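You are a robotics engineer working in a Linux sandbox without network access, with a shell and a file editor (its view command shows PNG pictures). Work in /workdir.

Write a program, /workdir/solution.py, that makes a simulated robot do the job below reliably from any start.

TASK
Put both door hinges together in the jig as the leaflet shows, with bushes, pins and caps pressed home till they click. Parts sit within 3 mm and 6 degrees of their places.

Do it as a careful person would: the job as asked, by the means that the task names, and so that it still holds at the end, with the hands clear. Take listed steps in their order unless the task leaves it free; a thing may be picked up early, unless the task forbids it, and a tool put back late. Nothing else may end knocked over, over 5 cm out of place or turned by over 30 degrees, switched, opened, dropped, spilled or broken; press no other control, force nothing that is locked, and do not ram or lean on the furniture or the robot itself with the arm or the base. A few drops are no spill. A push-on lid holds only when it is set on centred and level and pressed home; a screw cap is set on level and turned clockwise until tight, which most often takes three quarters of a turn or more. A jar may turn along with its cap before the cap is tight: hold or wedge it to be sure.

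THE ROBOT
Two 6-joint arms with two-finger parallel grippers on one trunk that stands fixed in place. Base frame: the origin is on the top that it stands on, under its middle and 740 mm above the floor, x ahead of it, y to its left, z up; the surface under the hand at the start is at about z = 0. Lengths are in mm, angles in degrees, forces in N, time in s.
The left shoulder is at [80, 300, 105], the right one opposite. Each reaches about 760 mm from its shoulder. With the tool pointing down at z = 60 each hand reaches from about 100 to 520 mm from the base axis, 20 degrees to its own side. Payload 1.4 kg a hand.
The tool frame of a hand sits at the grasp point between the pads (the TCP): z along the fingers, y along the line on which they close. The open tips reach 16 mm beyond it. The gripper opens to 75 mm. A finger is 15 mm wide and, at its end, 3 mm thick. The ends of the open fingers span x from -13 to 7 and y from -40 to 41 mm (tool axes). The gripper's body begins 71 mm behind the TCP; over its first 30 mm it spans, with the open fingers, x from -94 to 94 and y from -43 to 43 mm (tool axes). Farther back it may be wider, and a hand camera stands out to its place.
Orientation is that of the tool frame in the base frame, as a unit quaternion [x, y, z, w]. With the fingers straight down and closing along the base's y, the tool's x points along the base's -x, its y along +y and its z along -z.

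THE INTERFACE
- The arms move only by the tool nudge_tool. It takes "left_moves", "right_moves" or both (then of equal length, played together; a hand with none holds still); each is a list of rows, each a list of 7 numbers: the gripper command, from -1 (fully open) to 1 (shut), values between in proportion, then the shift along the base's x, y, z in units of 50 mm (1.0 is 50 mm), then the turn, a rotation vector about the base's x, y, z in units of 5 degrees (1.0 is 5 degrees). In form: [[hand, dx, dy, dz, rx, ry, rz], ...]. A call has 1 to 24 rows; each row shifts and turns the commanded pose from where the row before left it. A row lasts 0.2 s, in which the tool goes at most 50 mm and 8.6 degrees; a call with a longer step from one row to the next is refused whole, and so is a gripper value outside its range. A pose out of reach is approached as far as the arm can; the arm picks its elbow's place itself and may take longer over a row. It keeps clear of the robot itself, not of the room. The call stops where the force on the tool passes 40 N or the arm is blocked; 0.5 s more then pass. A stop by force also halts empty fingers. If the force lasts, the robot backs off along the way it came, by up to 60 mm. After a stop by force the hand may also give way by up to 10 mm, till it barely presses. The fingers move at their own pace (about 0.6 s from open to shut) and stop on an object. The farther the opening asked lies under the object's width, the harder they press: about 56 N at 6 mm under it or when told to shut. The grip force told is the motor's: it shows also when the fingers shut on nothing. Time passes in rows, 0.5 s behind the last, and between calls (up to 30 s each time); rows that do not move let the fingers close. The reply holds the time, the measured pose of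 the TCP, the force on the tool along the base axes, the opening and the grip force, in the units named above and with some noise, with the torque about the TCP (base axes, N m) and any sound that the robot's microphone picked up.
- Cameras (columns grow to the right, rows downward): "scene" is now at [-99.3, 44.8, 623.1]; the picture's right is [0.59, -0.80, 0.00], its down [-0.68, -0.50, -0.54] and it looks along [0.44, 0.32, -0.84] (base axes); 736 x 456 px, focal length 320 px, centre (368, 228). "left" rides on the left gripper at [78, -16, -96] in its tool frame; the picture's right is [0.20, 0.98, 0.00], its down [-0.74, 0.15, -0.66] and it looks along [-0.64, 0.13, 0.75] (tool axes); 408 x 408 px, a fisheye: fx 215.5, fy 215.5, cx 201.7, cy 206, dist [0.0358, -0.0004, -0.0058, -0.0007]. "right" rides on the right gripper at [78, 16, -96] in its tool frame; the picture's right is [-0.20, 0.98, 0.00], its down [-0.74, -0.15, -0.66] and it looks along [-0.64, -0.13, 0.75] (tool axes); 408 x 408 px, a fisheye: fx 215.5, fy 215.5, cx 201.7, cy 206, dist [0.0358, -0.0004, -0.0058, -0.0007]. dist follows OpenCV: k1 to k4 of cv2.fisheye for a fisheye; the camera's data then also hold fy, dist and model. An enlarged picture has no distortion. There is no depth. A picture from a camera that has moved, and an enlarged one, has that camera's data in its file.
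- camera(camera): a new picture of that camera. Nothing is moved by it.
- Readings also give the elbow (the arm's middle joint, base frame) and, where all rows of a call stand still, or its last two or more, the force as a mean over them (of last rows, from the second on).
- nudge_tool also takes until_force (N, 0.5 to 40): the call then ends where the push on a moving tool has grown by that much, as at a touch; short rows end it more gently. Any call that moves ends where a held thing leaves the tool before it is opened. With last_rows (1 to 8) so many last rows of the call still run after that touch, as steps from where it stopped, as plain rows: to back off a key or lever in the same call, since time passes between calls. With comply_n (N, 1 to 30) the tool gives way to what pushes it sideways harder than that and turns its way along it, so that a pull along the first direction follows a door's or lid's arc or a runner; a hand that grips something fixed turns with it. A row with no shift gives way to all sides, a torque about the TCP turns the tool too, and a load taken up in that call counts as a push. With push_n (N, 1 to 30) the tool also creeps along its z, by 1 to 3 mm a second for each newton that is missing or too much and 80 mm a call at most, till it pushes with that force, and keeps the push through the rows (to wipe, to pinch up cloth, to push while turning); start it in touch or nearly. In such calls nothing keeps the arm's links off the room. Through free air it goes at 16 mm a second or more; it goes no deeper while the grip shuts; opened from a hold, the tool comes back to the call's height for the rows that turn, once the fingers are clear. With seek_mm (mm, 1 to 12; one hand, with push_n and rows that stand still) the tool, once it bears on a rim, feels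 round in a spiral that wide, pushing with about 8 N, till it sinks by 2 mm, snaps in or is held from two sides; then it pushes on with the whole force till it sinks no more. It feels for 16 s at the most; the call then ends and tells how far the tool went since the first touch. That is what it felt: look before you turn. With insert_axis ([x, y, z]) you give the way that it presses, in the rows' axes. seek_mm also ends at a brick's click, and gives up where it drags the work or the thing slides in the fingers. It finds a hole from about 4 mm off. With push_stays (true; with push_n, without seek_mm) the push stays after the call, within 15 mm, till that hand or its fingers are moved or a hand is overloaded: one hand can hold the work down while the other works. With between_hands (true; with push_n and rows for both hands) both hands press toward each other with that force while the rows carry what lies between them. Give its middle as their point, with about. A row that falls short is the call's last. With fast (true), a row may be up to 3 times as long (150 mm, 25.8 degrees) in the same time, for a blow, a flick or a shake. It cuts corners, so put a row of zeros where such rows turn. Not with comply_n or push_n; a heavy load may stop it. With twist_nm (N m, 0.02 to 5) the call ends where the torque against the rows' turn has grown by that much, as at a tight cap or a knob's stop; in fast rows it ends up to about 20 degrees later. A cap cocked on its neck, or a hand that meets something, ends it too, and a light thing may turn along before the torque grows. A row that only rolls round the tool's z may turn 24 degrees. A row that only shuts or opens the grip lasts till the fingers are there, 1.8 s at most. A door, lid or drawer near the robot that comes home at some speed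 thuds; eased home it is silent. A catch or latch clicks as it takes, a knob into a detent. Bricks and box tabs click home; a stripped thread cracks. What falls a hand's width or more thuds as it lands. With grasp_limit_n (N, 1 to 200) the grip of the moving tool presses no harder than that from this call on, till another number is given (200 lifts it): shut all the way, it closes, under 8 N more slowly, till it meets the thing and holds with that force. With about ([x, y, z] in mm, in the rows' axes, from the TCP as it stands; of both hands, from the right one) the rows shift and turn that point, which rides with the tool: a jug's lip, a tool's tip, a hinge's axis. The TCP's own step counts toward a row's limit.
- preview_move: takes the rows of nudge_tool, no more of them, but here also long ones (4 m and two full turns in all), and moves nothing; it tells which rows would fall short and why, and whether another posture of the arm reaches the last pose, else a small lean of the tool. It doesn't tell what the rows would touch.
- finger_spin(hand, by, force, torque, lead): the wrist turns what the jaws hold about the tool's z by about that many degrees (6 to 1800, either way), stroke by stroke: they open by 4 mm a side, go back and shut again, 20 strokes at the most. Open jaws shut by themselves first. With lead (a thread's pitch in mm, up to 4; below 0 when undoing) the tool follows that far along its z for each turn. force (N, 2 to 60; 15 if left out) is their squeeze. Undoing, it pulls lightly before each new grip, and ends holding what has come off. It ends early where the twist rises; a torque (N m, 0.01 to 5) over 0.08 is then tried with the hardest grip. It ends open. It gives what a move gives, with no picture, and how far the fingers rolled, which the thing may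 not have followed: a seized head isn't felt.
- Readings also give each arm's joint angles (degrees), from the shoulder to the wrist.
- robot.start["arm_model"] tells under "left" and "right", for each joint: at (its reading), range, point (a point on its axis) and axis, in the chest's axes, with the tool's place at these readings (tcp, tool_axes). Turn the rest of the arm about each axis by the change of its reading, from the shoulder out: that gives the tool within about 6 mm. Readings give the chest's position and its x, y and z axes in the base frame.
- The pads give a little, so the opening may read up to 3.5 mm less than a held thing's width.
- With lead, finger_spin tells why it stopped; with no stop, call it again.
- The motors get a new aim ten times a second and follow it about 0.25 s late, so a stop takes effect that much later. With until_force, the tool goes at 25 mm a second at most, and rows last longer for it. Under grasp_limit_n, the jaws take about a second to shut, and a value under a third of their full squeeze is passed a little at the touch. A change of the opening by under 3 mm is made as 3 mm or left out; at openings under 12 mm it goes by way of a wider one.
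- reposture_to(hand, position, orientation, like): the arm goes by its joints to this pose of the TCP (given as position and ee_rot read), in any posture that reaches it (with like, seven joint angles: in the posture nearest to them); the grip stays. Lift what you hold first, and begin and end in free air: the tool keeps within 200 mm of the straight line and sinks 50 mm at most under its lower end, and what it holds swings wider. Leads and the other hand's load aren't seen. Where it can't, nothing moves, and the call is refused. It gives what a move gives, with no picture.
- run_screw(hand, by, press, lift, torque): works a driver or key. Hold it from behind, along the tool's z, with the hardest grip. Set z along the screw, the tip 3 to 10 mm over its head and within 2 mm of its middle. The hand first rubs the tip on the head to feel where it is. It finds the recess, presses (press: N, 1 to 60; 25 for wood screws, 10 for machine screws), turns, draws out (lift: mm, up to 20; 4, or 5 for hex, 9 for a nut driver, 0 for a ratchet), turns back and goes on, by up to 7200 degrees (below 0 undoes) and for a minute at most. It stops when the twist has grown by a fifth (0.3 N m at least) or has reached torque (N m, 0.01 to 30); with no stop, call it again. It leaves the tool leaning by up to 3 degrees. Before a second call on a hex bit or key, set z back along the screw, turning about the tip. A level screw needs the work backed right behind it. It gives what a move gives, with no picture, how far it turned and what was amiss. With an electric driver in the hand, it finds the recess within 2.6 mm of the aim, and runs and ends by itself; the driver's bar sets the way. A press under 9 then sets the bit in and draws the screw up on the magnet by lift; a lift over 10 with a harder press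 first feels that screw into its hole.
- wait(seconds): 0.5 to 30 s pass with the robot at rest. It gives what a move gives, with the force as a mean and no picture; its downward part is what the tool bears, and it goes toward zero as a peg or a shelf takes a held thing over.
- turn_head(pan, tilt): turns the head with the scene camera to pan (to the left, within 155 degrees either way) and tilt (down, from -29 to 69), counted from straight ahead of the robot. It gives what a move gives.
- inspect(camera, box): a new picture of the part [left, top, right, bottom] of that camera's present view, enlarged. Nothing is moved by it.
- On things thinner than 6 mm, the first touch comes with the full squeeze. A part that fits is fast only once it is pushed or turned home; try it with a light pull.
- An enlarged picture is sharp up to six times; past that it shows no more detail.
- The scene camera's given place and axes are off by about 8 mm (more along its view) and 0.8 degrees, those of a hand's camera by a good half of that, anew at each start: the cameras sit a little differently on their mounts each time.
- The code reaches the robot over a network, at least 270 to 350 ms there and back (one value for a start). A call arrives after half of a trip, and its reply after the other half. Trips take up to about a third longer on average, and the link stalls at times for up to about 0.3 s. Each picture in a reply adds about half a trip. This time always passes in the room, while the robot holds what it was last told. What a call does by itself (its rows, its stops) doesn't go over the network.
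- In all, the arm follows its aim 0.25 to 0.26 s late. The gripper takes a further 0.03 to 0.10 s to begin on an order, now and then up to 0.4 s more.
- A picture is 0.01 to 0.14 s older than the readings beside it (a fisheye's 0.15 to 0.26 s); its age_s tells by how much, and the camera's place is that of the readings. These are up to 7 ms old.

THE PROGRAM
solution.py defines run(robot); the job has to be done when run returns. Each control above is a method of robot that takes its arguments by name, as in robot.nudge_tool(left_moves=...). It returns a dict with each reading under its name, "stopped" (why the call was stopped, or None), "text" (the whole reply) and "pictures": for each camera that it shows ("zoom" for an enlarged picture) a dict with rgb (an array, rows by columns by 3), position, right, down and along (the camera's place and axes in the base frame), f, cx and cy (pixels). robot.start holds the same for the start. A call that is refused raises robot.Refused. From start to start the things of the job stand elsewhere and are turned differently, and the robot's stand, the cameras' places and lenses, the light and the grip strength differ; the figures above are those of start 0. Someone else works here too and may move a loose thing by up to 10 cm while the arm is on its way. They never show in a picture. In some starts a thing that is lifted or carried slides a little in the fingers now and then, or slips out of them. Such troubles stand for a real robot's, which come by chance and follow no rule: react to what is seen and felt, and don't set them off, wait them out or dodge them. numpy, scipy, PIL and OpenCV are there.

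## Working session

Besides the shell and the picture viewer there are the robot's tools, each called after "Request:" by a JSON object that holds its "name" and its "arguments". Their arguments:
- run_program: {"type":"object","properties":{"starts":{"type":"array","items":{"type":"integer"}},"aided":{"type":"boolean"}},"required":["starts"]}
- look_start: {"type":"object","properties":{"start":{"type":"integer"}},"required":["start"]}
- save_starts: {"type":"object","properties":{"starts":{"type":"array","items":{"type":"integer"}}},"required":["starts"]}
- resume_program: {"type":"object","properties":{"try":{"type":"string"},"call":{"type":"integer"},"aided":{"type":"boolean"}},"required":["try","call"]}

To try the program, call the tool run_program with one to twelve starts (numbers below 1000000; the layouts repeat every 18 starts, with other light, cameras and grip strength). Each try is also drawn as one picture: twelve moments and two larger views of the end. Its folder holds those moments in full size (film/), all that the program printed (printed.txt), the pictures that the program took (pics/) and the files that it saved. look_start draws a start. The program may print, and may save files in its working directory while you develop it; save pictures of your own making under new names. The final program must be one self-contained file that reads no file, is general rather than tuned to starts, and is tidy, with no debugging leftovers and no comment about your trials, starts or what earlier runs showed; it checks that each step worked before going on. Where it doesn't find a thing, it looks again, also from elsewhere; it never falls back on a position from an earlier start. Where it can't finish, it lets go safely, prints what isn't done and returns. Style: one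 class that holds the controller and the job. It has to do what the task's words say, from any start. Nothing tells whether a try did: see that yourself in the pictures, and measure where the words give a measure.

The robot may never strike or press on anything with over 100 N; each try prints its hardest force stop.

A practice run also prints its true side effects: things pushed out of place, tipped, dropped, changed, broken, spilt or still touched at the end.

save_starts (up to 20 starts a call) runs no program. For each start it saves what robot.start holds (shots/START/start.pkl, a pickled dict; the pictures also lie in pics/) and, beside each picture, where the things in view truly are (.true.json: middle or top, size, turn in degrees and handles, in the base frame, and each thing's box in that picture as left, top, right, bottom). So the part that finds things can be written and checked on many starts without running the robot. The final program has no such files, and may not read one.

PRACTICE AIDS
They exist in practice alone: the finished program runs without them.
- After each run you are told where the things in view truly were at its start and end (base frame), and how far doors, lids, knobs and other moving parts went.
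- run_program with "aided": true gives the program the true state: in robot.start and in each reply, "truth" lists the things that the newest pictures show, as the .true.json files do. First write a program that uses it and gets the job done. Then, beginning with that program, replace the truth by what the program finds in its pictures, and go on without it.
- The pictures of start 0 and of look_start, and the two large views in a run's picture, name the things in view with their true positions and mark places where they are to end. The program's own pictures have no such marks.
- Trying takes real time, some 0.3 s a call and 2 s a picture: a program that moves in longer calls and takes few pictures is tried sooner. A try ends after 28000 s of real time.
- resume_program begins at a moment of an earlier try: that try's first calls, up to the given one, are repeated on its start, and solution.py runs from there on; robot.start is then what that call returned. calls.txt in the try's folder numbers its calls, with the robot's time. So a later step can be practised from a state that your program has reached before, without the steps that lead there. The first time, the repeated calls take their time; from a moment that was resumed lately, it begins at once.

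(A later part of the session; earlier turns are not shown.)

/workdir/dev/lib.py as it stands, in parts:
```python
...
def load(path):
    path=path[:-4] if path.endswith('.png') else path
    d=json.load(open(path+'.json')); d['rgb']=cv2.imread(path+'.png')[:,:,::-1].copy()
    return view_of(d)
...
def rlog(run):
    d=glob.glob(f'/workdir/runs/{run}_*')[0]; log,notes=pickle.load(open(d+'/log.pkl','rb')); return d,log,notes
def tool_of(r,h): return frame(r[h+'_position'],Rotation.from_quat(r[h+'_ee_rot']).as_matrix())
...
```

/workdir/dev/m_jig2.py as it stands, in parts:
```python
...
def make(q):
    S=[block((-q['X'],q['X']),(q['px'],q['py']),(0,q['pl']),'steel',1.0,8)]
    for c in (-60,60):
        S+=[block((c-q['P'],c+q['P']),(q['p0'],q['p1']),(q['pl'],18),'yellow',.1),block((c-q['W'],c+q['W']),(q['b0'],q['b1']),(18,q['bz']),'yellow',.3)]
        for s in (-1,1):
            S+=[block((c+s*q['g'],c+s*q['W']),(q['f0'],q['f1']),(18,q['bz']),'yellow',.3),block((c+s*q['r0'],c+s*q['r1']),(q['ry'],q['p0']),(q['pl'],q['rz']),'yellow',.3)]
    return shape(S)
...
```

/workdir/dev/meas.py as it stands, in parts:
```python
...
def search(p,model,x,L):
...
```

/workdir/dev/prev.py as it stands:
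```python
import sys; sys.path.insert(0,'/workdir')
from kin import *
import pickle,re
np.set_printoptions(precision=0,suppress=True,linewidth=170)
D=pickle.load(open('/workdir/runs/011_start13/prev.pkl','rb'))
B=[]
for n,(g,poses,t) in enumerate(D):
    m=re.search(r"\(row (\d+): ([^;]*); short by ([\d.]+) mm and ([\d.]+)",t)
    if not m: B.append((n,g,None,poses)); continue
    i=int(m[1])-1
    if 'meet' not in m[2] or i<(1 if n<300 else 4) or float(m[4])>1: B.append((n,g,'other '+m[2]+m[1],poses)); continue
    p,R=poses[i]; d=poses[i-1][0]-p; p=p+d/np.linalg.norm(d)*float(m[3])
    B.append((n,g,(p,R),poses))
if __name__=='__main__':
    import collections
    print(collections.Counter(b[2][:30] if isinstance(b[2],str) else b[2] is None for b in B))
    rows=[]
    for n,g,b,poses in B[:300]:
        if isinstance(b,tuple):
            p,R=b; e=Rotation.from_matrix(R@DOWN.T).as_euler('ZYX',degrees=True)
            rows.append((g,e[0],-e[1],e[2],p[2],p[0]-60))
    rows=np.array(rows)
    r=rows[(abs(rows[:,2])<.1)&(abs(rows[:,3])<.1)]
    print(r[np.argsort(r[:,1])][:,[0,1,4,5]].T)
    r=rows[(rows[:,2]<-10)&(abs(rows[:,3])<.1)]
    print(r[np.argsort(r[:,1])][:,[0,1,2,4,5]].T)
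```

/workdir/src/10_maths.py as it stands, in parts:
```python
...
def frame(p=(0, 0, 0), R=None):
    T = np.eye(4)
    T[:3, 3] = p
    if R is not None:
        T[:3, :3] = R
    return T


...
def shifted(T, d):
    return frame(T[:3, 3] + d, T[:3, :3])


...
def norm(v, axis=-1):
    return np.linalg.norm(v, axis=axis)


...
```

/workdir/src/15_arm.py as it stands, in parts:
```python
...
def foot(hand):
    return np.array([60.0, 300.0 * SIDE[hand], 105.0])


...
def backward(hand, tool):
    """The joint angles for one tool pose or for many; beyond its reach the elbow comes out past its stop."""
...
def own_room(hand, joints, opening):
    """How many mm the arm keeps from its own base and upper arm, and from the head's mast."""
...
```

View /workdir/view/a.png

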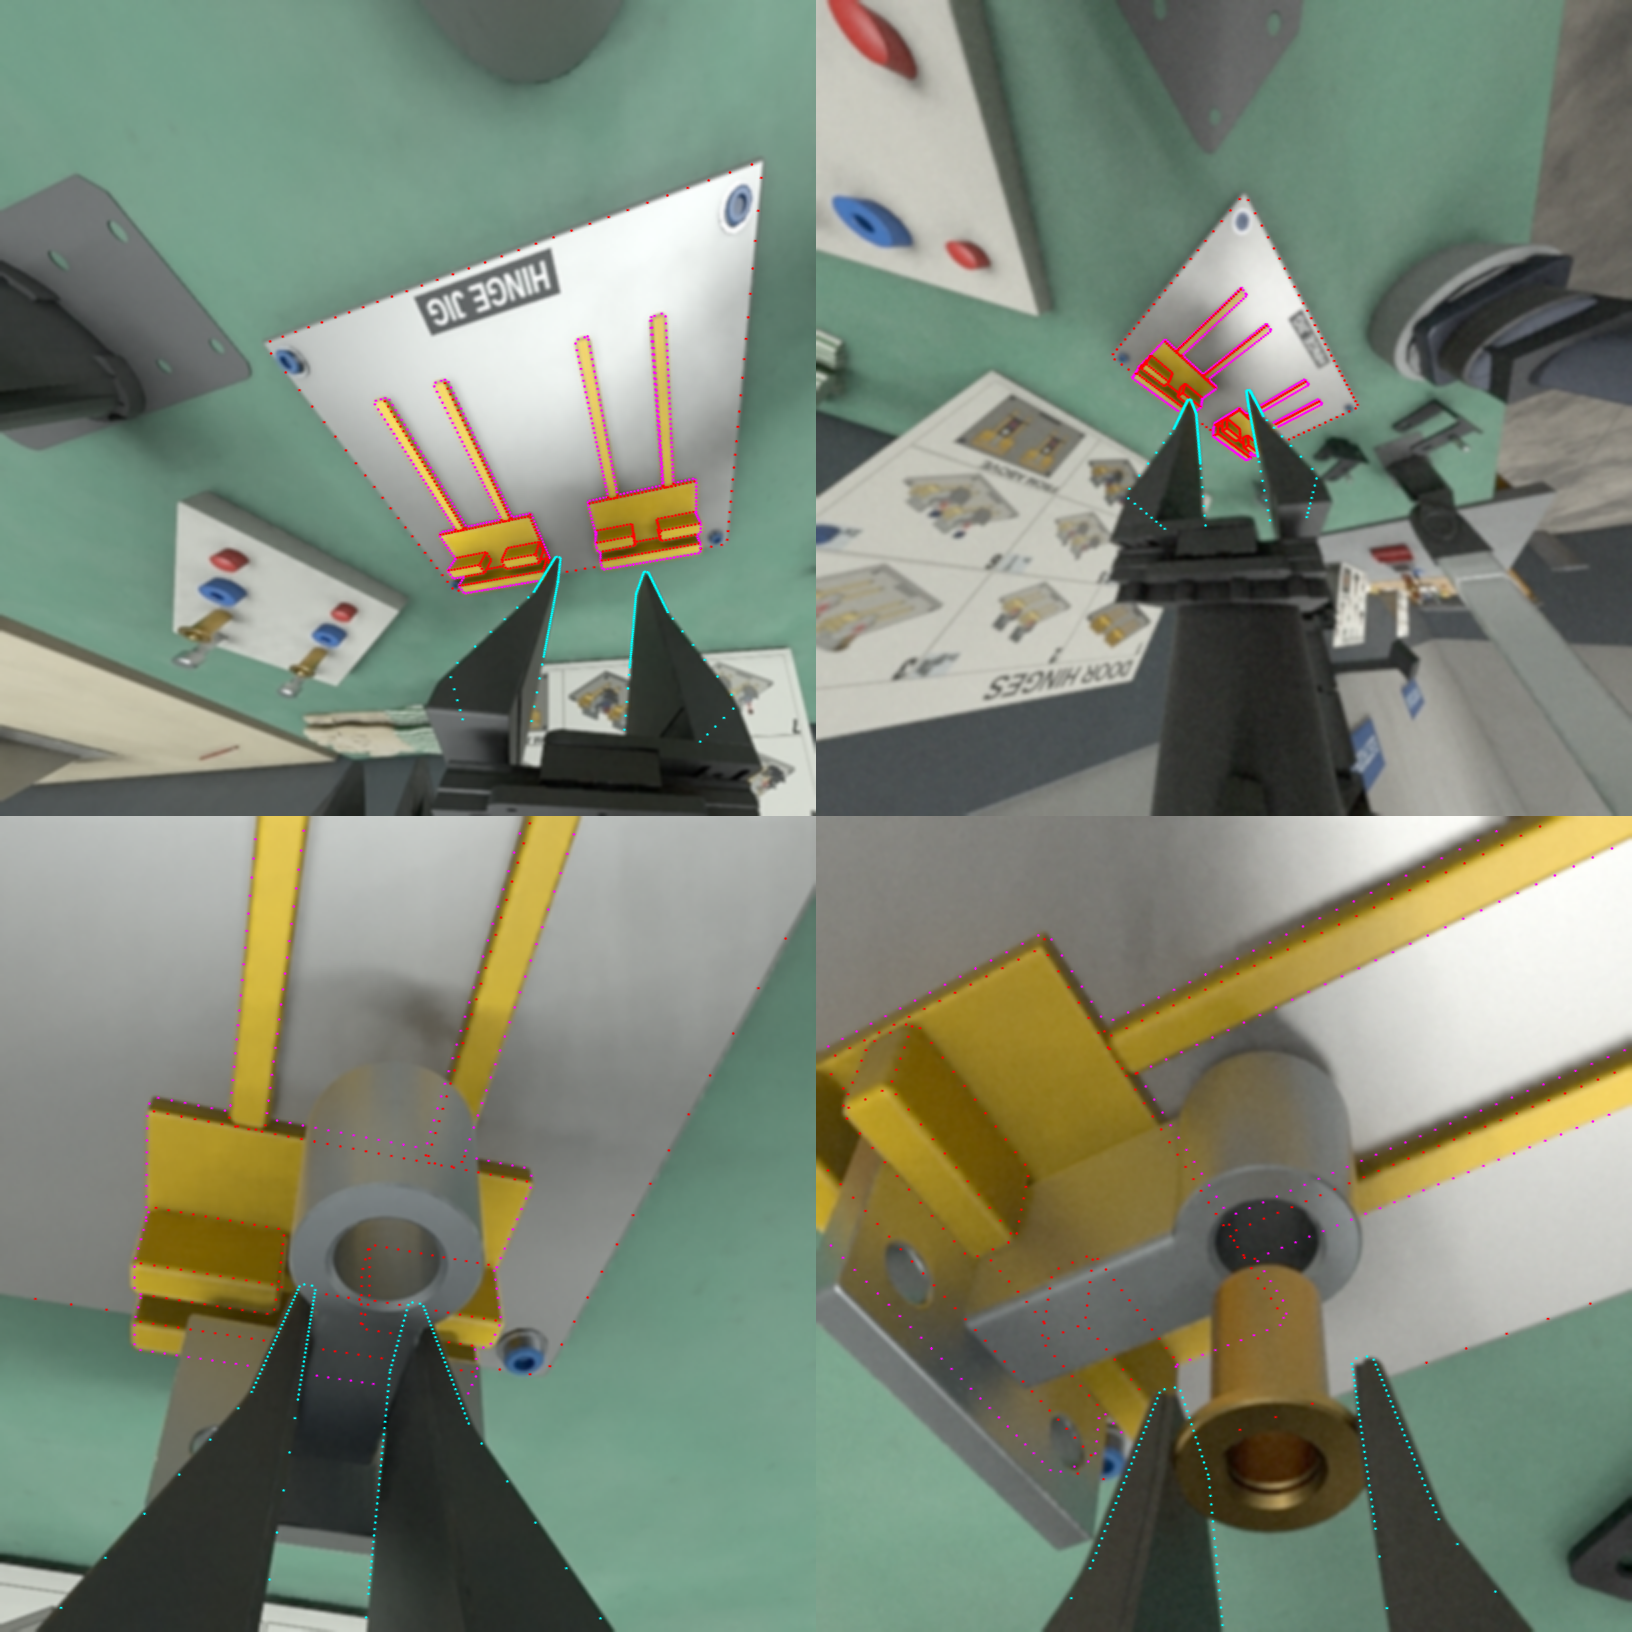

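```bash
cd /workdir/dev; sed -i "s/(0,q\['pl'\]),'steel'/(0,12),'steel'/" m_jig2.py; python3 m_jig2.py; cat > prevfit3.py <<'EOF'
from lib import *
import re
src=open('prev.py').read().split("if __name__")[0]; G={}; exec(src,G)
rows=[(n<300,'right',(1-g)*37.5,frame(b[0],b[1])) for n,g,b,_ in G['B'] if isinstance(b,tuple)]
for h,az,r,aims,t in pickle.load(open('/workdir/runs/018_start1/prev.pkl','rb')):
    m=re.search(r"\(row (\d+): ([^;]*); short by ([\d.]+) mm and ([\d.]+)",t)
    if m and int(m[1])-1>len(aims)-6: rows.append((2,h,30,shifted(aims[int(m[1])-1],Z*float(m[3]))))
d,log,notes=rlog('017'); rows+=[(3,'left',44,shifted(tool_of(log[88][2],'left'),-2*Z))]*4
for tag,h,w,T in rows:
    if tag>=1:
        q=backward(h,T); o=own_room(h,q,w)
        if abs(o)>5 and (tag!=2 or np.random.rand()<.2): print(int(tag),'r %.0f z %.0f w %.0f'%(norm((T[:3,3]-foot(h))[:2]),T[2,3],w),q.round(0),'room %.1f'%o)
print(np.percentile([T[2,3] for t,h,w,T in rows if t==1],[0,5,25,50,75]))
EOF
python3 prevfit3.py
```

```text
16
rms 0.23 X=124.13~0.04 pl=13.21~0.04 px=-88.37~0.05 py=90.10~0.11 W=37.02~0.02 P=37.77~0.02 p1=74.74~0.34 b0=67.98~0.05 b1=76.67~0.06 bz=35.42~0.05 g=9.14~0.03 f0=52.04~0.03 f1=60.34~0.03 r0=15.80~0.01 r1=22.72~0.01 ry=-54.30~0.05 rz=17.74~0.05
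1 r 137 z 54 w 30 [  6. -18.  46.  63.  -7.   9.] room 6.1
1 r 162 z 41 w 30 [  1. -12.  44.  57.   0.  -5.] room 9.4
1 r 85 z 110 w 30 [  9. -24.  39.  84.  -2. -11.] room -5.2
1 r 119 z 22 w 30 [ 23.  13.  42.  67. -17.   4.] room 5.7
1 r 112 z 79 w 30 [  3. -39.  50.  70.   7. -36.] room 5.7
1 r 112 z 94 w 30 [  4. -26.  42.  75.   0. -10.] room -5.2
1 r 150 z 62 w 30 [  3. -16.  43.  63.   0. -12.] room 5.9
1 r 109 z 29 w 30 [ 21. -34.  60.  63.   0. -65.] room -5.8
1 r 155 z 53 w 30 [  4. -14.  44.  61.   0. -13.] room 7.1
1 r 95 z 108 w 30 [  6. -31.  41.  80.   0. -14.] room -5.7
1 r 91 z 62 w 30 [ 27.  -5.  45.  76. -10. -19.] room -5.4
1 r 95 z 38 w 30 [ 11.  -5.  47.  70.   1. -30.] room 6.0
1 r 103 z 42 w 30 [ 55. -13.  58.  68. -20. -40.] room -6.9
1 r 164 z 50 w 30 [  3. -16.  45.  57.   1. -13.] room 7.7
1 r 156 z 43 w 30 [  5. -14.  46.  58.   0. -20.] room 7.4
1 r 99 z 83 w 30 [-14. -30.  47.  73.   7.   4.] room -5.3
1 r 125 z 20 w 30 [ 14.   4.  44.  63.  -6. -15.] room 6.1
1 r 152 z 43 w 30 [  6. -15.  47.  59.   0. -23.] room 7.1
1 r 100 z 117 w 30 [  2. -37.  40.  79.   1.  -9.] room -5.0
1 r 158 z 102 w 30 [ -0. -32.  42.  63.   2.  -7.] room 7.6
1 r 148 z 58 w 30 [ 13. -20.  47.  61.  -6. -22.] room 7.5
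1 r 91 z 85 w 30 [ 17. -22.  44.  78.  -4. -20.] room -5.2
1 r 108 z 57 w 30 [  2. -45.  57.  65. -10.  37.] room -5.6
1 r 99 z 103 w 30 [  7. -30.  41.  78.   0. -15.] room -5.5
1 r 92 z 70 w 30 [  9. -22.  47.  78.   8. -59.] room 5.1
1 r 92 z 54 w 75 [ -6. -39.  56.  67.  -3.  23.] room -10.8
1 r 101 z 30 w 75 [-13. -29.  58.  61.   0.  32.] room -7.1
1 r 75 z 84 w 75 [ -5. -41.  49.  77.  -1.  12.] room -5.6
1 r 82 z 104 w 75 [  7. -24.  41.  86. -13.  43.] room -6.2
1 r 126 z 61 w 75 [ 19. -31.  52.  69.   0. -69.] room -5.3
1 r 105 z 116 w 75 [ 32. -31.  41.  85.  -7. -53.] room -7.9
1 r 144 z 93 w 75 [ 28. -52.  55.  66. -10. -66.] room -5.1
1 r 165 z 33 w 75 [-14.  -8.  45.  56.  17. -10.] room 6.9
1 r 145 z 92 w 75 [ 61. -21.  56.  73. -38. -45.] room -8.0
1 r 94 z 67 w 75 [ 22.  -8.  44.  76.  -8. -18.] room -5.2
1 r 125 z 22 w 75 [ 11. -21.  56.  56.   0. -32.] room -5.1
1 r 119 z 108 w 75 [-11. -48.  47.  71.  17. -39.] room 6.1
1 r 105 z 100 w 75 [ -6. -54.  50.  73.  14. -45.] room -6.2
1 r 105 z 37 w 75 [-13. -29.  56.  63.   0.  34.] room -6.9
1 r 162 z 38 w 75 [  1. -11.  45.  56.   0.  -3.] room 7.5
1 r 142 z 21 w 75 [ 51.  -8.  61.  55. -29. -54.] room 11.8
1 r 109 z 56 w 75 [-14. -29.  52.  67.   0.  37.] room -5.6
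1 r 163 z 63 w 75 [ 17. -16.  44.  60. -15.  -6.] room 7.1
1 r 106 z 113 w 75 [ 29. -27.  40.  84.  -7. -44.] room -5.1
3 r 128 z 57 w 44 [-113.  -22.   48.   66.   -3.   42.] room 24.4
3 r 128 z 57 w 44 [-113.  -22.   48.   66.   -3.   42.] room 24.4
3 r 128 z 57 w 44 [-113.  -22.   48.   66.   -3.   42.] room 24.4
3 r 128 z 57 w 44 [-113.  -22.   48.   66.   -3.   42.] room 24.4
[20. 23. 47. 73. 97.]
```

```bash
cd /workdir; ls -la . src dev | head -100; wc -l src/*; cat mkx.sh
```

```text
.:
total 112
drwxr-xr-x  9 agent agent  4096 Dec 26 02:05 .
drwxr-xr-x 22 root  root   4096 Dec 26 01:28 ..
-rw-r--r--  1 agent agent  1900 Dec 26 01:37 base.py
drwxr-xr-x  2 agent agent  4096 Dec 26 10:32 dev
-rw-r--r--  1 agent agent  1579 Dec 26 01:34 kin.py
-rwxr-xr-x  1 agent agent   585 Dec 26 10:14 mkx.sh
-rw-r--r--  1 agent agent   608 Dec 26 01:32 mont.py
drwxr-xr-x  2 agent agent  4096 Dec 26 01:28 pics
drwxr-xr-x 19 agent agent  4096 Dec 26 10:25 runs
drwxr-xr-x 20 agent agent  4096 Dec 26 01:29 shots
-rw-r--r--  1 agent agent 56542 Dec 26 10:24 solution.py
drwxr-xr-x  2 agent agent  4096 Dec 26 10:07 src
drwxr-xr-x  3 agent agent  4096 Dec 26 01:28 start0
-rw-r--r--  1 agent agent   514 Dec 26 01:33 util.py
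drwxr-xr-x  2 agent agent  4096 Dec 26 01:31 view

dev:
total 764
drwxr-xr-x 2 agent agent   4096 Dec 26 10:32 .
drwxr-xr-x 9 agent agent   4096 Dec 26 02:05 ..
-rw-r--r-- 1 agent agent   1776 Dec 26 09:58 a_fric.py
-rw-r--r-- 1 agent agent    951 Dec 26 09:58 a_fric2.py
-rw-r--r-- 1 agent agent    969 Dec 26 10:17 a_k.py
-rw-r--r-- 1 agent agent   1875 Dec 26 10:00 a_kin.py
-rw-r--r-- 1 agent agent 585182 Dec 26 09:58 cal.pkl
-rw-r--r-- 1 agent agent    173 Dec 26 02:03 fing.pkl
-rw-r--r-- 1 agent agent   1379 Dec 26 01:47 jig.pkl
-rw-r--r-- 1 agent agent  37987 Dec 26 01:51 layouts.pkl
-rw-r--r-- 1 agent agent   2058 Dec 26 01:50 layouts.py
-rw-r--r-- 1 agent agent   4321 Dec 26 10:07 lib.py
-rw-r--r-- 1 agent agent    778 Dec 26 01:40 m_body.py
-rw-r--r-- 1 agent agent   1727 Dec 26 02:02 m_fing.py
-rw-r--r-- 1 agent agent   1220 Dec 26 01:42 m_fork.py
-rw-r--r-- 1 agent agent   1283 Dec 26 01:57 m_jig.py
-rw-r--r-- 1 agent agent   1561 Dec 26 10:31 m_jig2.py
-rw-r--r-- 1 agent agent   2340 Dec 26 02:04 m_leaf.py
-rw-r--r-- 1 agent agent   1454 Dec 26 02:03 m_small.py
-rw-r--r-- 1 agent agent   7905 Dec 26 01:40 meas.py
-rw-r--r-- 1 agent agent    496 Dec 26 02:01 mount.py
-rw-r--r-- 1 agent agent   1193 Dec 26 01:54 prev.py
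-rw-r--r-- 1 agent agent   2407 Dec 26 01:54 prevfit.py
-rw-r--r-- 1 agent agent   2636 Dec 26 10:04 prevfit2.py
-rw-r--r-- 1 agent agent    860 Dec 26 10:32 prevfit3.py
-rw-r--r-- 1 agent agent   1749 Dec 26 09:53 rec.py
-rw-r--r-- 1 agent agent   1126 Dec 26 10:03 show.py
-rw-r--r-- 1 agent agent   2037 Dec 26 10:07 simplan.py
-rw-r--r-- 1 agent agent    653 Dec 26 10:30 t.py
-rw-r--r-- 1 agent agent   1652 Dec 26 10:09 why.py
-rw-r--r-- 1 agent agent   2151 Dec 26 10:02 x1.py
-rw-r--r-- 1 agent agent   3802 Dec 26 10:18 x2.py
-rw-r--r-- 1 agent agent   2267 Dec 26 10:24 x3.py
-rw-r--r-- 1 agent agent   1373 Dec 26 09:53 x_cal.py
-rw-r--r-- 1 agent agent   1551 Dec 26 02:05 xbase.py
-rw-r--r-- 1 agent agent   1950 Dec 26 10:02 xcore.py
-rw-r--r-- 1 agent agent   4345 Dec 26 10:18 xjob.py

src:
total 68
drwxr-xr-x 2 agent agent  4096 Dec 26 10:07 .
drwxr-xr-x 9 agent agent  4096 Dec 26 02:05 ..
-rw-r--r-- 1 agent agent   265 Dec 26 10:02 00_head.py
-rw-r--r-- 1 agent agent  1442 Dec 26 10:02 10_maths.py
-rw-r--r-- 1 agent agent  6153 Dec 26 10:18 15_arm.py
-rw-r--r-- 1 agent agent  3926 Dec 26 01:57 20_shapes.py
-rw-r--r-- 1 agent agent  4973 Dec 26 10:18 25_models.py
-rw-r--r-- 1 agent agent  9862 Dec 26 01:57 30_vision.py
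-rw-r--r-- 1 agent agent 11395 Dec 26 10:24 40_core.py
-rw-r--r-- 1 agent agent  7074 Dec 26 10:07 42_plan.py
    9 src/00_head.py
   67 src/10_maths.py
  121 src/15_arm.py
   78 src/20_shapes.py
  104 src/25_models.py
  181 src/30_vision.py
  220 src/40_core.py
  109 src/42_plan.py
  889 total
#!/bin/bash
cd /workdir; for f in src/[0-3]*.py; do cat $f; echo; echo; done > solution.py; for f in src/4*.py; do cat $f; echo; done >> solution.py; cat dev/xcore.py dev/xjob.py dev/$1 dev/rec.py >> solution.py
python3 -c "
import pickle,numpy as np
L=pickle.load(open('dev/layouts.pkl','rb'))[${2:-1}]
print('LAYOUT=',dict(jig=[float(v) for v in L['jig']],things=[dict(name=t['name'],centre=[float(v) for v in t['centre']],yaw=float(t['yaw'])) for t in L['things']]))" >> solution.py
python3 -c "
import time;t=time.time();exec(open('solution.py').read());print('ok',time.time()-t)"
```

```bash
cd /workdir; cat src/00_head* src/10_maths* src/15_arm* src/20_shapes* src/25_models*
```

```text
"""Assemble two door hinges in their jig."""
from functools import lru_cache
from types import SimpleNamespace

import cv2
import numpy as np
from scipy.optimize import least_squares
from scipy.spatial import ConvexHull
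from scipy.spatial.transform import Rotation
# ------------------------------------------------------------------ geometry
X, Y, Z = np.eye(3)


def rot(v):
    """Rotation matrix of a rotation vector in degrees."""
    return cv2.Rodrigues(np.radians(np.asarray(v, float)))[0]


def rotvec(R):
    return np.degrees(Rotation.from_matrix(R[:3, :3]).as_rotvec())


def frame(p=(0, 0, 0), R=None):
    T = np.eye(4)
    T[:3, 3] = p
    if R is not None:
        T[:3, :3] = R
    return T


def flat(x, y, z=0.0, yaw=0.0):
    return frame((x, y, z), rot(Z * yaw))


def inv(T):
    return frame(-T[:3, :3].T @ T[:3, 3], T[:3, :3].T)


def apply(T, P):
    return np.asarray(P, float) @ T[:3, :3].T + T[:3, 3]


def shifted(T, d):
    return frame(T[:3, 3] + d, T[:3, :3])


def yaw_of(T):
    return np.degrees(np.arctan2(T[1, 0] - T[0, 1], T[0, 0] + T[1, 1]))


def tilt_of(T):
    return np.degrees(np.arccos(np.clip(T[2, 2], -1, 1)))


def twist(T):
    """A small displacement as six numbers: shift in mm, turn in degrees."""
    return np.r_[T[:3, 3], rotvec(T)]


def screw(d):
    return frame(d[:3], rot(d[3:]))


def carry(T):
    """The matrix that takes a small displacement from the axes of T into those that T is given in."""
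    R = T[:3, :3]
    return np.block([[R, np.radians(np.cross(T[:3, 3], R.T).T)], [0 * R, R]])


def norm(v, axis=-1):
    return np.linalg.norm(v, axis=axis)


def unit(v):
    v = np.asarray(v, float)
    return v / (norm(v)[..., None] + 1e-12)
# ------------------------------------------------------------------- the arm
SIDE = {"left": 1, "right": -1}
DOWN = np.diag([-1.0, 1.0, -1.0])
FLANGE = frame((166.3, 0, -44), [[0, 0, 1], [0, 1, 0], [-1, 0, 0]])
LINKS = [((0, 0, 0), 2), ((20, 0, 0), 1), ((0, 0, 264), 1), ((245, 0, 60), 1), ((74, 0, 0), 2), ((0, 0, 0), 0)]
MOUNT = {"left": screw(np.array([78.1, -16.2, -95.5, -34.34, -27.95, 74.72])),
         "right": screw(np.array([78.1, 16.1, -96.2, -29.50, -36.25, 96.81]))}
FRICTION = np.array([0.20, 0.45, 0.48, 0.40, 0.44, 0.40])  # degrees by which a moving joint trails its aim
PLAY = np.array([0.16, 0.04, 0.02, 0.05, 0.08, 0.03])  # degrees by which a link trails its motor
SLACK = np.array([0.10, 0.08, 0.10, 0.20, 0.25, 0.15])  # joint errors that change from posture to posture
STIFFNESS = np.array([80, 80, 80, 40, 10, 10])  # of the joints, in N m per radian
MAST = [((0, 0, -20), (0, 0, 13), 60), ((41, 0, 0), (-174, 0, 600), 20)]  # rods: two ends and a radius


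def foot(hand):
    return np.array([60.0, 300.0 * SIDE[hand], 105.0])


def chain(hand, joints):
    """The frames of the six links and of the tool, for one posture or for many."""
    angles = np.radians(joints)
    T, frames = frame(foot(hand)), []
    for k, (offset, axis) in enumerate(LINKS):
        step = np.tile(frame(offset), angles.shape[:-1] + (1, 1))
        i, j = (axis + 1) % 3, (axis + 2) % 3
        step[..., i, i] = step[..., j, j] = np.cos(angles[..., k])
        step[..., j, i] = np.sin(angles[..., k])
        step[..., i, j] = -step[..., j, i]
        T = T @ step
        frames.append(T)
    return frames + [T @ FLANGE]


def forward(hand, joints):
    return chain(hand, joints)[-1]


def backward(hand, tool):
    """The joint angles for one tool pose or for many; beyond its reach the elbow comes out past its stop."""
    wrist = tool @ inv(FLANGE)
    x, y, z = np.moveaxis(wrist[..., :3, 3] - foot(hand), -1, 0)
    turn = np.arctan2(y, x)
    c, s = np.cos(turn)[..., None], np.sin(turn)[..., None]
    out, across = c * wrist[..., 0, :] + s * wrist[..., 1, :], c * wrist[..., 1, :] - s * wrist[..., 0, :]
    pitch = np.arctan2(-wrist[..., 2, 0], out[..., 0])
    r, z = np.hypot(x, y) - 20 - 74 * np.cos(pitch), z + 74 * np.sin(pitch)
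    cosine = (264 ** 2 + r * r + z * z - 245 ** 2 - 60 ** 2) / (2 * 264 * np.hypot(r, z))
    upper = np.arctan2(r, z) - np.arccos(np.clip(cosine, -1, 1))
    lower = np.arctan2(60, 245) - np.arctan2(z - 264 * np.cos(upper), r - 264 * np.sin(upper))
    return np.degrees(np.stack([turn, upper, np.where(cosine < 0.995, lower - upper, -3), pitch - lower,
                                np.arcsin(np.clip(across[..., 0], -1, 1)), np.arctan2(-across[..., 2], across[..., 1])], -1))


def joint_room(hand, joints):
    """How many degrees the joints have left before the nearest stop."""
    low = [-173 if hand == "left" else -148, -88, -88, -88, -88, -118]
    high = [148 if hand == "left" else 173, 118, 85, 88, 88, 118]
    return np.minimum(joints - low, high - joints).min(-1)


def joint_axes(frames):
    """What one degree of each joint does to the tool, as displacements in the base frame."""
    return np.array([carry(T)[:, 3 + axis] for T, (_, axis) in zip(frames, LINKS)]).T


def wrist_sag(hand, joints):
    """How far the hand's weight bends the wrist joints, in degrees."""
    frames = chain(hand, joints)
    weight = apply(frames[5], (45, 0, -10))
    return np.array([give * np.cross(weight - T[:3, 3], -Z) @ T[:3, axis]
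                     for give, T, (_, axis) in zip((0, 0, 0, 0.008, 0.011, 0), frames, LINKS)])


def yielding(hand, joints, force):
    """By how many degrees the joints' aims must lead for the fingertips to exert the force."""
    frames = chain(hand, joints)
    tip = apply(frames[-1], (0, 0, 12))
    return np.degrees([np.cross(tip - T[:3, 3], force) @ T[:3, axis] / 1000 for T, (_, axis) in zip(frames, LINKS)] / STIFFNESS)


def pointing(yaw=0.0, pitch=0.0):
    """Tool axes: fingers down, turned by yaw, their tips swung away from the camera by pitch."""
    return rot(Z * yaw) @ rot(-Y * pitch) @ DOWN


def arm_balls(hand, opening):
    """Balls that cover an arm, as rows of link, x, y, z, radius."""
    w = opening / 2
    finger = [(0, 1, 12, 7), (6, 7, -29, 5), (-15, 4, -3, 6), (-37, 7, -18, 7), (-56, 9, -42, 10), (1, 13, -65, 15),
              (-40, 13, -68, 16), (-79, 15, -73, 21)]
    return np.array([(6, x, s * (y + w), z, r) for x, y, z, r in finger for s in (-1, 1)]
                    + [(6, x, s * 33, -86, 15) for x in (-7, -40, -70) for s in (-1, 1)]
                    + [(6, -44, 0, -125, 32), (6, 86, -19.5 * SIDE[hand], -112, 15), (6, 40, -10 * SIDE[hand], -118, 6),
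                       (4, 0, 0, 40, 38), (3, 0, 0, 0, 38), (3, 54, 0, 0, 34)]
                    + [(2, x, 0, 60, 30) for x in (50, 100, 150, 200)] + [(2, 0, 0, 0, 44), (2, 10, 0, 45, 40)]
                    + [(1, 0, 0, z, 34) for z in (0, 55, 110, 165, 215)] + [(0, 0, 0, z, 40) for z in (-90, -45)], float)


def place_balls(frames, balls):
    T = np.stack(frames, -3)[..., balls[:, 0].astype(int), :, :]
    return (T[..., :3, :3] @ balls[:, 1:4, None])[..., 0] + T[..., :3, 3]


def rod_distance(P, a, b):
    """The distances of points from the line between a and b."""
    d = np.subtract(b, a)
    t = np.clip(((P - a) * d).sum(-1) / (d * d).sum(-1), 0, 1)
    return norm(P - a - t[..., None] * d)


def own_room(hand, joints, opening):
    """How many mm the arm keeps from its own base and upper arm, and from the head's mast."""
    frames, balls = chain(hand, joints), arm_balls(hand, opening)
    P, radius = place_balls(frames, balls), balls[:, 4]
    room = np.min([(rod_distance(P, a, b) - r - radius).min(-1) for a, b, r in MAST], axis=0)
    low = balls[:, 0] == 6
    for link, a, b, r in ((0, (0, 0, -105), (0, 0, -35), 39), (0, (25, -10, 5), (25, 10, 5), 41.5),
                          (1, (-17, 0, 0), (-17, 0, 264), 55.5)):
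        a, b = (frames[link][..., None, :3, :] @ np.r_[end, 1] for end in (a, b))
        room = np.minimum(room, (rod_distance(P[..., low, :], a, b) - r - radius[low]).min(-1))
    return room
# -------------------------------------------------------------------- shapes
def solid(points, look, radius=0.0, spacing=2.5):
    """A convex piece: its bounding planes and points along its edges."""
    points = np.asarray(points, float)
    hull = ConvexHull(points)
    normals = hull.equations[:, :3]
    rows = []
    for i, (corners, others) in enumerate(zip(hull.simplices, hull.neighbors)):
        for k, j in enumerate(others):
            if j < i or normals[i] @ normals[j] > 0.99999:
                continue
            a, b = points[np.delete(corners, k)]
            length = norm(b - a)
            count = max(1, int(length / spacing))
            rows += [np.r_[a + (b - a) * (n + 0.5) / count, (b - a) / length, normals[i], normals[j], radius]
                     for n in range(count)]
    planes = np.unique(hull.equations.round(6), axis=0)
    return SimpleNamespace(planes=planes, edges=np.array(rows), look=look, points=points)


def slab(outline, z0, z1, look, radius=0.0, spacing=2.5):
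    return solid([(x, y, z) for x, y in outline for z in (z0, z1)], look, radius, spacing)


def block(xs, ys, zs, look, radius=0.0, spacing=2.5):
    return slab([(x, y) for x in xs for y in ys], *zs, look, radius, spacing)


def turned(profile, look, radius=0.0, at=(0, 0), spacing=1.5):
    """A convex body of revolution about z, from its (r, z) profile."""
    a = np.arange(36) * np.pi / 18
    return solid([(at[0] + 1.002 * r * np.cos(t), at[1] + 1.002 * r * np.sin(t), z) for r, z in profile for t in a],
                 look, radius, spacing)


def rim(centre, r, normal, look):
    """The rim of a hole in a face with the given outward normal."""
    u = unit(np.cross(normal, [0.6, 0.8, 0.0] if normal[2] else Z))
    v = np.cross(normal, u)
    a = np.linspace(0, 2 * np.pi, int(4 * r), endpoint=False)
    rows = [np.r_[np.add(centre, r * (np.cos(t) * u + np.sin(t) * v)), np.cos(t) * v - np.sin(t) * u, normal, normal, -1]
            for t in a]
    return SimpleNamespace(planes=None, edges=np.array(rows), look=look, points=np.array([centre], float))


def shape(pieces):
    """Join pieces that touch; edges that lie flush with or inside another piece drop out."""
    solids = [p for p in pieces if p.planes is not None]
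    rows = np.vstack([p.edges for p in pieces])
    looks = np.concatenate([[p.look] * len(p.edges) for p in pieces])
    P, T, A, B, radius = rows[:, :3], rows[:, 3:6], rows[:, 6:9], rows[:, 9:12], rows[:, 12]
    owner = np.concatenate([[n] * len(p.edges) for n, p in enumerate(pieces)])
    filled = np.zeros((3, len(P)), bool)
    for n, piece in enumerate(pieces):
        if piece.planes is not None:
            for k, (a, b) in enumerate(((1, -1), (-1, 1), (1, 1))):
                Q = P + 0.3 * unit(a * A + b * B)
                filled[k] |= (owner != n) & ((Q @ piece.planes[:, :3].T + piece.planes[:, 3]).max(1) < -0.01)
    hole = radius < 0
    sharp = (A * B).sum(1) < 0.85
    count = filled.sum(0)
    keep = hole | (count == 0) | (sharp & (count == 2) & filled[2])
    radius = np.where(hole | (count > 0), 0, radius)
    points = np.vstack([p.points for p in pieces])
    return SimpleNamespace(solids=solids, P=P[keep], T=T[keep], A=A[keep], B=B[keep], radius=radius[keep],
                           hole=hole[keep], sharp=(sharp | hole)[keep], inner=(count > 0)[keep] & ~hole[keep],
                           look=looks[keep], low=points.min(0), high=points.max(0))


def crossed(solids, P, D, margin):
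    """Which of the segments from P to P + D pass through one of the solids, grown by the margin."""
    hit = np.zeros(len(P), bool)
    for piece in solids:
        a = P @ piece.planes[:, :3].T + (piece.planes[:, 3] - margin)
        b = D @ piece.planes[:, :3].T
        t = -a / np.where(np.abs(b) < 1e-9, 1e-9, b)
        hit |= np.where(b < -1e-9, t, 0).max(1).clip(0) < np.where(b < -1e-9, 1, t).min(1).clip(None, 1)
    return hit
# ------------------------------------------------------- the parts' own shapes
STATIONS = (-60.0, 60.0)
PLATE_TOP, BOARD_TOP = 13.2, 22.0


def jig_shape():
    pad = PLATE_TOP + 4.8
    pieces = [block((-125, 125), (-88.6, 89.4), (0, PLATE_TOP), "steel", 1.0, 8)]
    for x in STATIONS:
        pieces += [block((x - 37.9, x + 37.9), (30, 76.7), (PLATE_TOP, pad), "yellow"),
                   block((x - 37.3, x + 37.3), (68.3, 76.2), (pad, pad + 18), "yellow", 0.3)]
        for s in (-1, 1):
            pieces += [block((x + s * 9.1, x + s * 37.3), (52.1, 60), (pad, pad + 18), "yellow", 0.3),
                       block((x + s * 15.8, x + s * 22.7), (-54.2, 30), (PLATE_TOP, pad), "yellow", 0.3)]
    return shape(pieces)


def body_shape():
    return shape([turned([(12.9, 0), (12.9, 30)], "steel", 0.3), block((-8, 8), (9, 45.9), (0, 29.7), "steel", 0.8),
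                  block((-29.1, 29.1), (45.9, 52), (0, 44.1), "steel"), rim((0, 0, 30), 8.2, Z, "steel")]
                 + [rim((x, y, 31.3), 4.45, n, "steel") for x in (-19.4, 19.4) for y, n in ((45.9, -Y), (52, Y))])


def fork_shape():
    lug = [(s * (7.2 + 7.8 * np.cos(a)), 6.2 + 7.8 * np.sin(a)) for s in (-1, 1) for a in np.linspace(0, np.pi / 2, 5)]
    lug += [(-15, -45.3), (15, -45.3)]
    return shape([slab(lug, 0, 4.9, "dark", 0.5), slab(lug, 39.1, 44, "dark", 0.5),
                  block((-15, 15), (-50, -45.3), (0, 44), "dark", 0.5),
                  turned([(4, 44), (4, 64.4), (3.4, 65)], "steel", at=(0, -28.1), spacing=2.0)]
                 + [block((s * 15, s * 29), (-50, -45.3), (8.3, 44), "dark", 0.5) for s in (-1, 1)]
                 + [rim((0, 0, z), 6.1, Z, "dark") for z in (4.9, 44)]
                 + [rim((x, y, 26.4), 4.4, n, "dark") for x in (-21, 21) for y, n in ((-50, -Y), (-45.3, Y))])


HOUSING = [block((-94, 22), (-60, 60), (-100, -70), "dark")]


@lru_cache(maxsize=None)
def finger_shape(opening):
    sections = [(15.0, (-7.8, 6.2), (-0.55, 1.85)), (-12.9, (-31.7, 7.2), (0.55, 6.5)), (-51.0, (-64.3, 8.5), (2.0, 21.6))]
    pieces = []
    for s in (-1, 1):
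        tip, knee, root = ([(x, s * (opening / 2 + y), z) for x in xs for y in ys] for z, xs, ys in sections)
        pieces += [solid(tip + knee, "dark", 0.6, 1.0), solid(knee + root, "dark", 0.6, 6.0)]
    model = shape(pieces)
    model.sharp[:] = False
    model.solids += HOUSING
    return model


SHAPES = {
    "jig": jig_shape(),
    "board": shape([block((-105, 105), (-75, 75), (0, BOARD_TOP), "steel", 1.0, 6)]),
    "leaflet": shape([solid([(x, y, z) for x in (-210, 210) for y, z in ((-96, 0), (96, 0), (0, 265))], "steel", 0, 12)]),
    "body": body_shape(),
    "fork": fork_shape(),
    "bush": shape([turned([(6.65, 0), (6.95, 0.3), (6.95, 26.2)], "brass"), turned([(10.92, 26.2), (10.92, 28.4)], "brass", 0.3),
                   rim((0, 0, 28.4), 6.0, Z, "brass")]),
    "pin": shape([turned([(4.0, 0), (5.0, 1.5), (5.0, 43.5)], "steel"),
                  turned([(8.85, 43.5), (8.85, 52.5), (7.4, 54)], "steel")]),
    "roller": shape([turned([(11.9, 0), (11.9, 12.1)], "blue", 0.4), rim((0, 0, 12.1), 5.05, Z, "blue")]),
    "cap": shape([turned([(7.9, 0), (8.0, 11.8)], "red", 0.3)]),
}


def kind_of(name):
    return name.split()[0]


def corners(low, high):
    return np.array([(x, y, z) for x in (low[0], high[0]) for y in (low[1], high[1]) for z in (low[2], high[2])], float)


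def gap_to(model, P):
    """How far points in the model's frame lie outside it; beyond 20 mm, how far outside its box."""
    gap = norm(np.maximum(np.maximum(model.low - P, P - model.high), 0))
    near = gap < 20
    if near.any():
        gap[near] = np.min([(P[near] @ piece.planes[:, :3].T + piece.planes[:, 3]).max(1) for piece in model.solids], axis=0)
    return gap


def finger_balls(opening):
    """Points on the fingers' outsides, fine enough to tell what they would touch among the parts."""
    rows = []
    for z, ys in ((15.5, (0, 2)), (9, (0, 3)), (2, (0, 4)), (-6, (0, 5.5)), (-14, (0, 7)), (-26, (1, 12)), (-40, (1, 17))):
        xs = np.linspace(6.5 + (15 - z) * 0.035, -8 - (15 - z) * 0.86, 4 if z > -10 else 6)
        rows += [(6, x, s * (opening / 2 + y), z, 0) for x in xs for y in ys for s in (-1, 1)]
    return np.array(rows)


# Where a part is pinched: the point between the pads, the line they close on (None: any line across a round part),
# the part's width there, and how much less such a grip is liked.
PINCHES = {
    "body": [((0, 29, 23), 0, 16, 0), ((0, 22, 24), 0, 16, 1), ((0, 35, 26.5), 0, 16, 2), ((0, 49, 38.5), 90, 6.1, 4),
             ((0, 0, 20), None, 25.8, 8)],
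    "fork": [((0, -24, 39), 0, 30, 0), ((0, -17, 39), 0, 30, 1), ((0, -28.1, 55), None, 8, 8)],
    "bush": [((0, 0, 27.3), None, 22, 0)],
    "pin": [((0, 0, 51), None, 18, 0)],
    "roller": [((0, 0, 9), None, 24, 0)],
    "cap": [((0, 0, 8.5), None, 16, 0)],
}
PAD = np.array([-1.5, 0, 9.0])  # that point in the tool frame
ROUND = ("bush", "pin", "roller", "cap")
```

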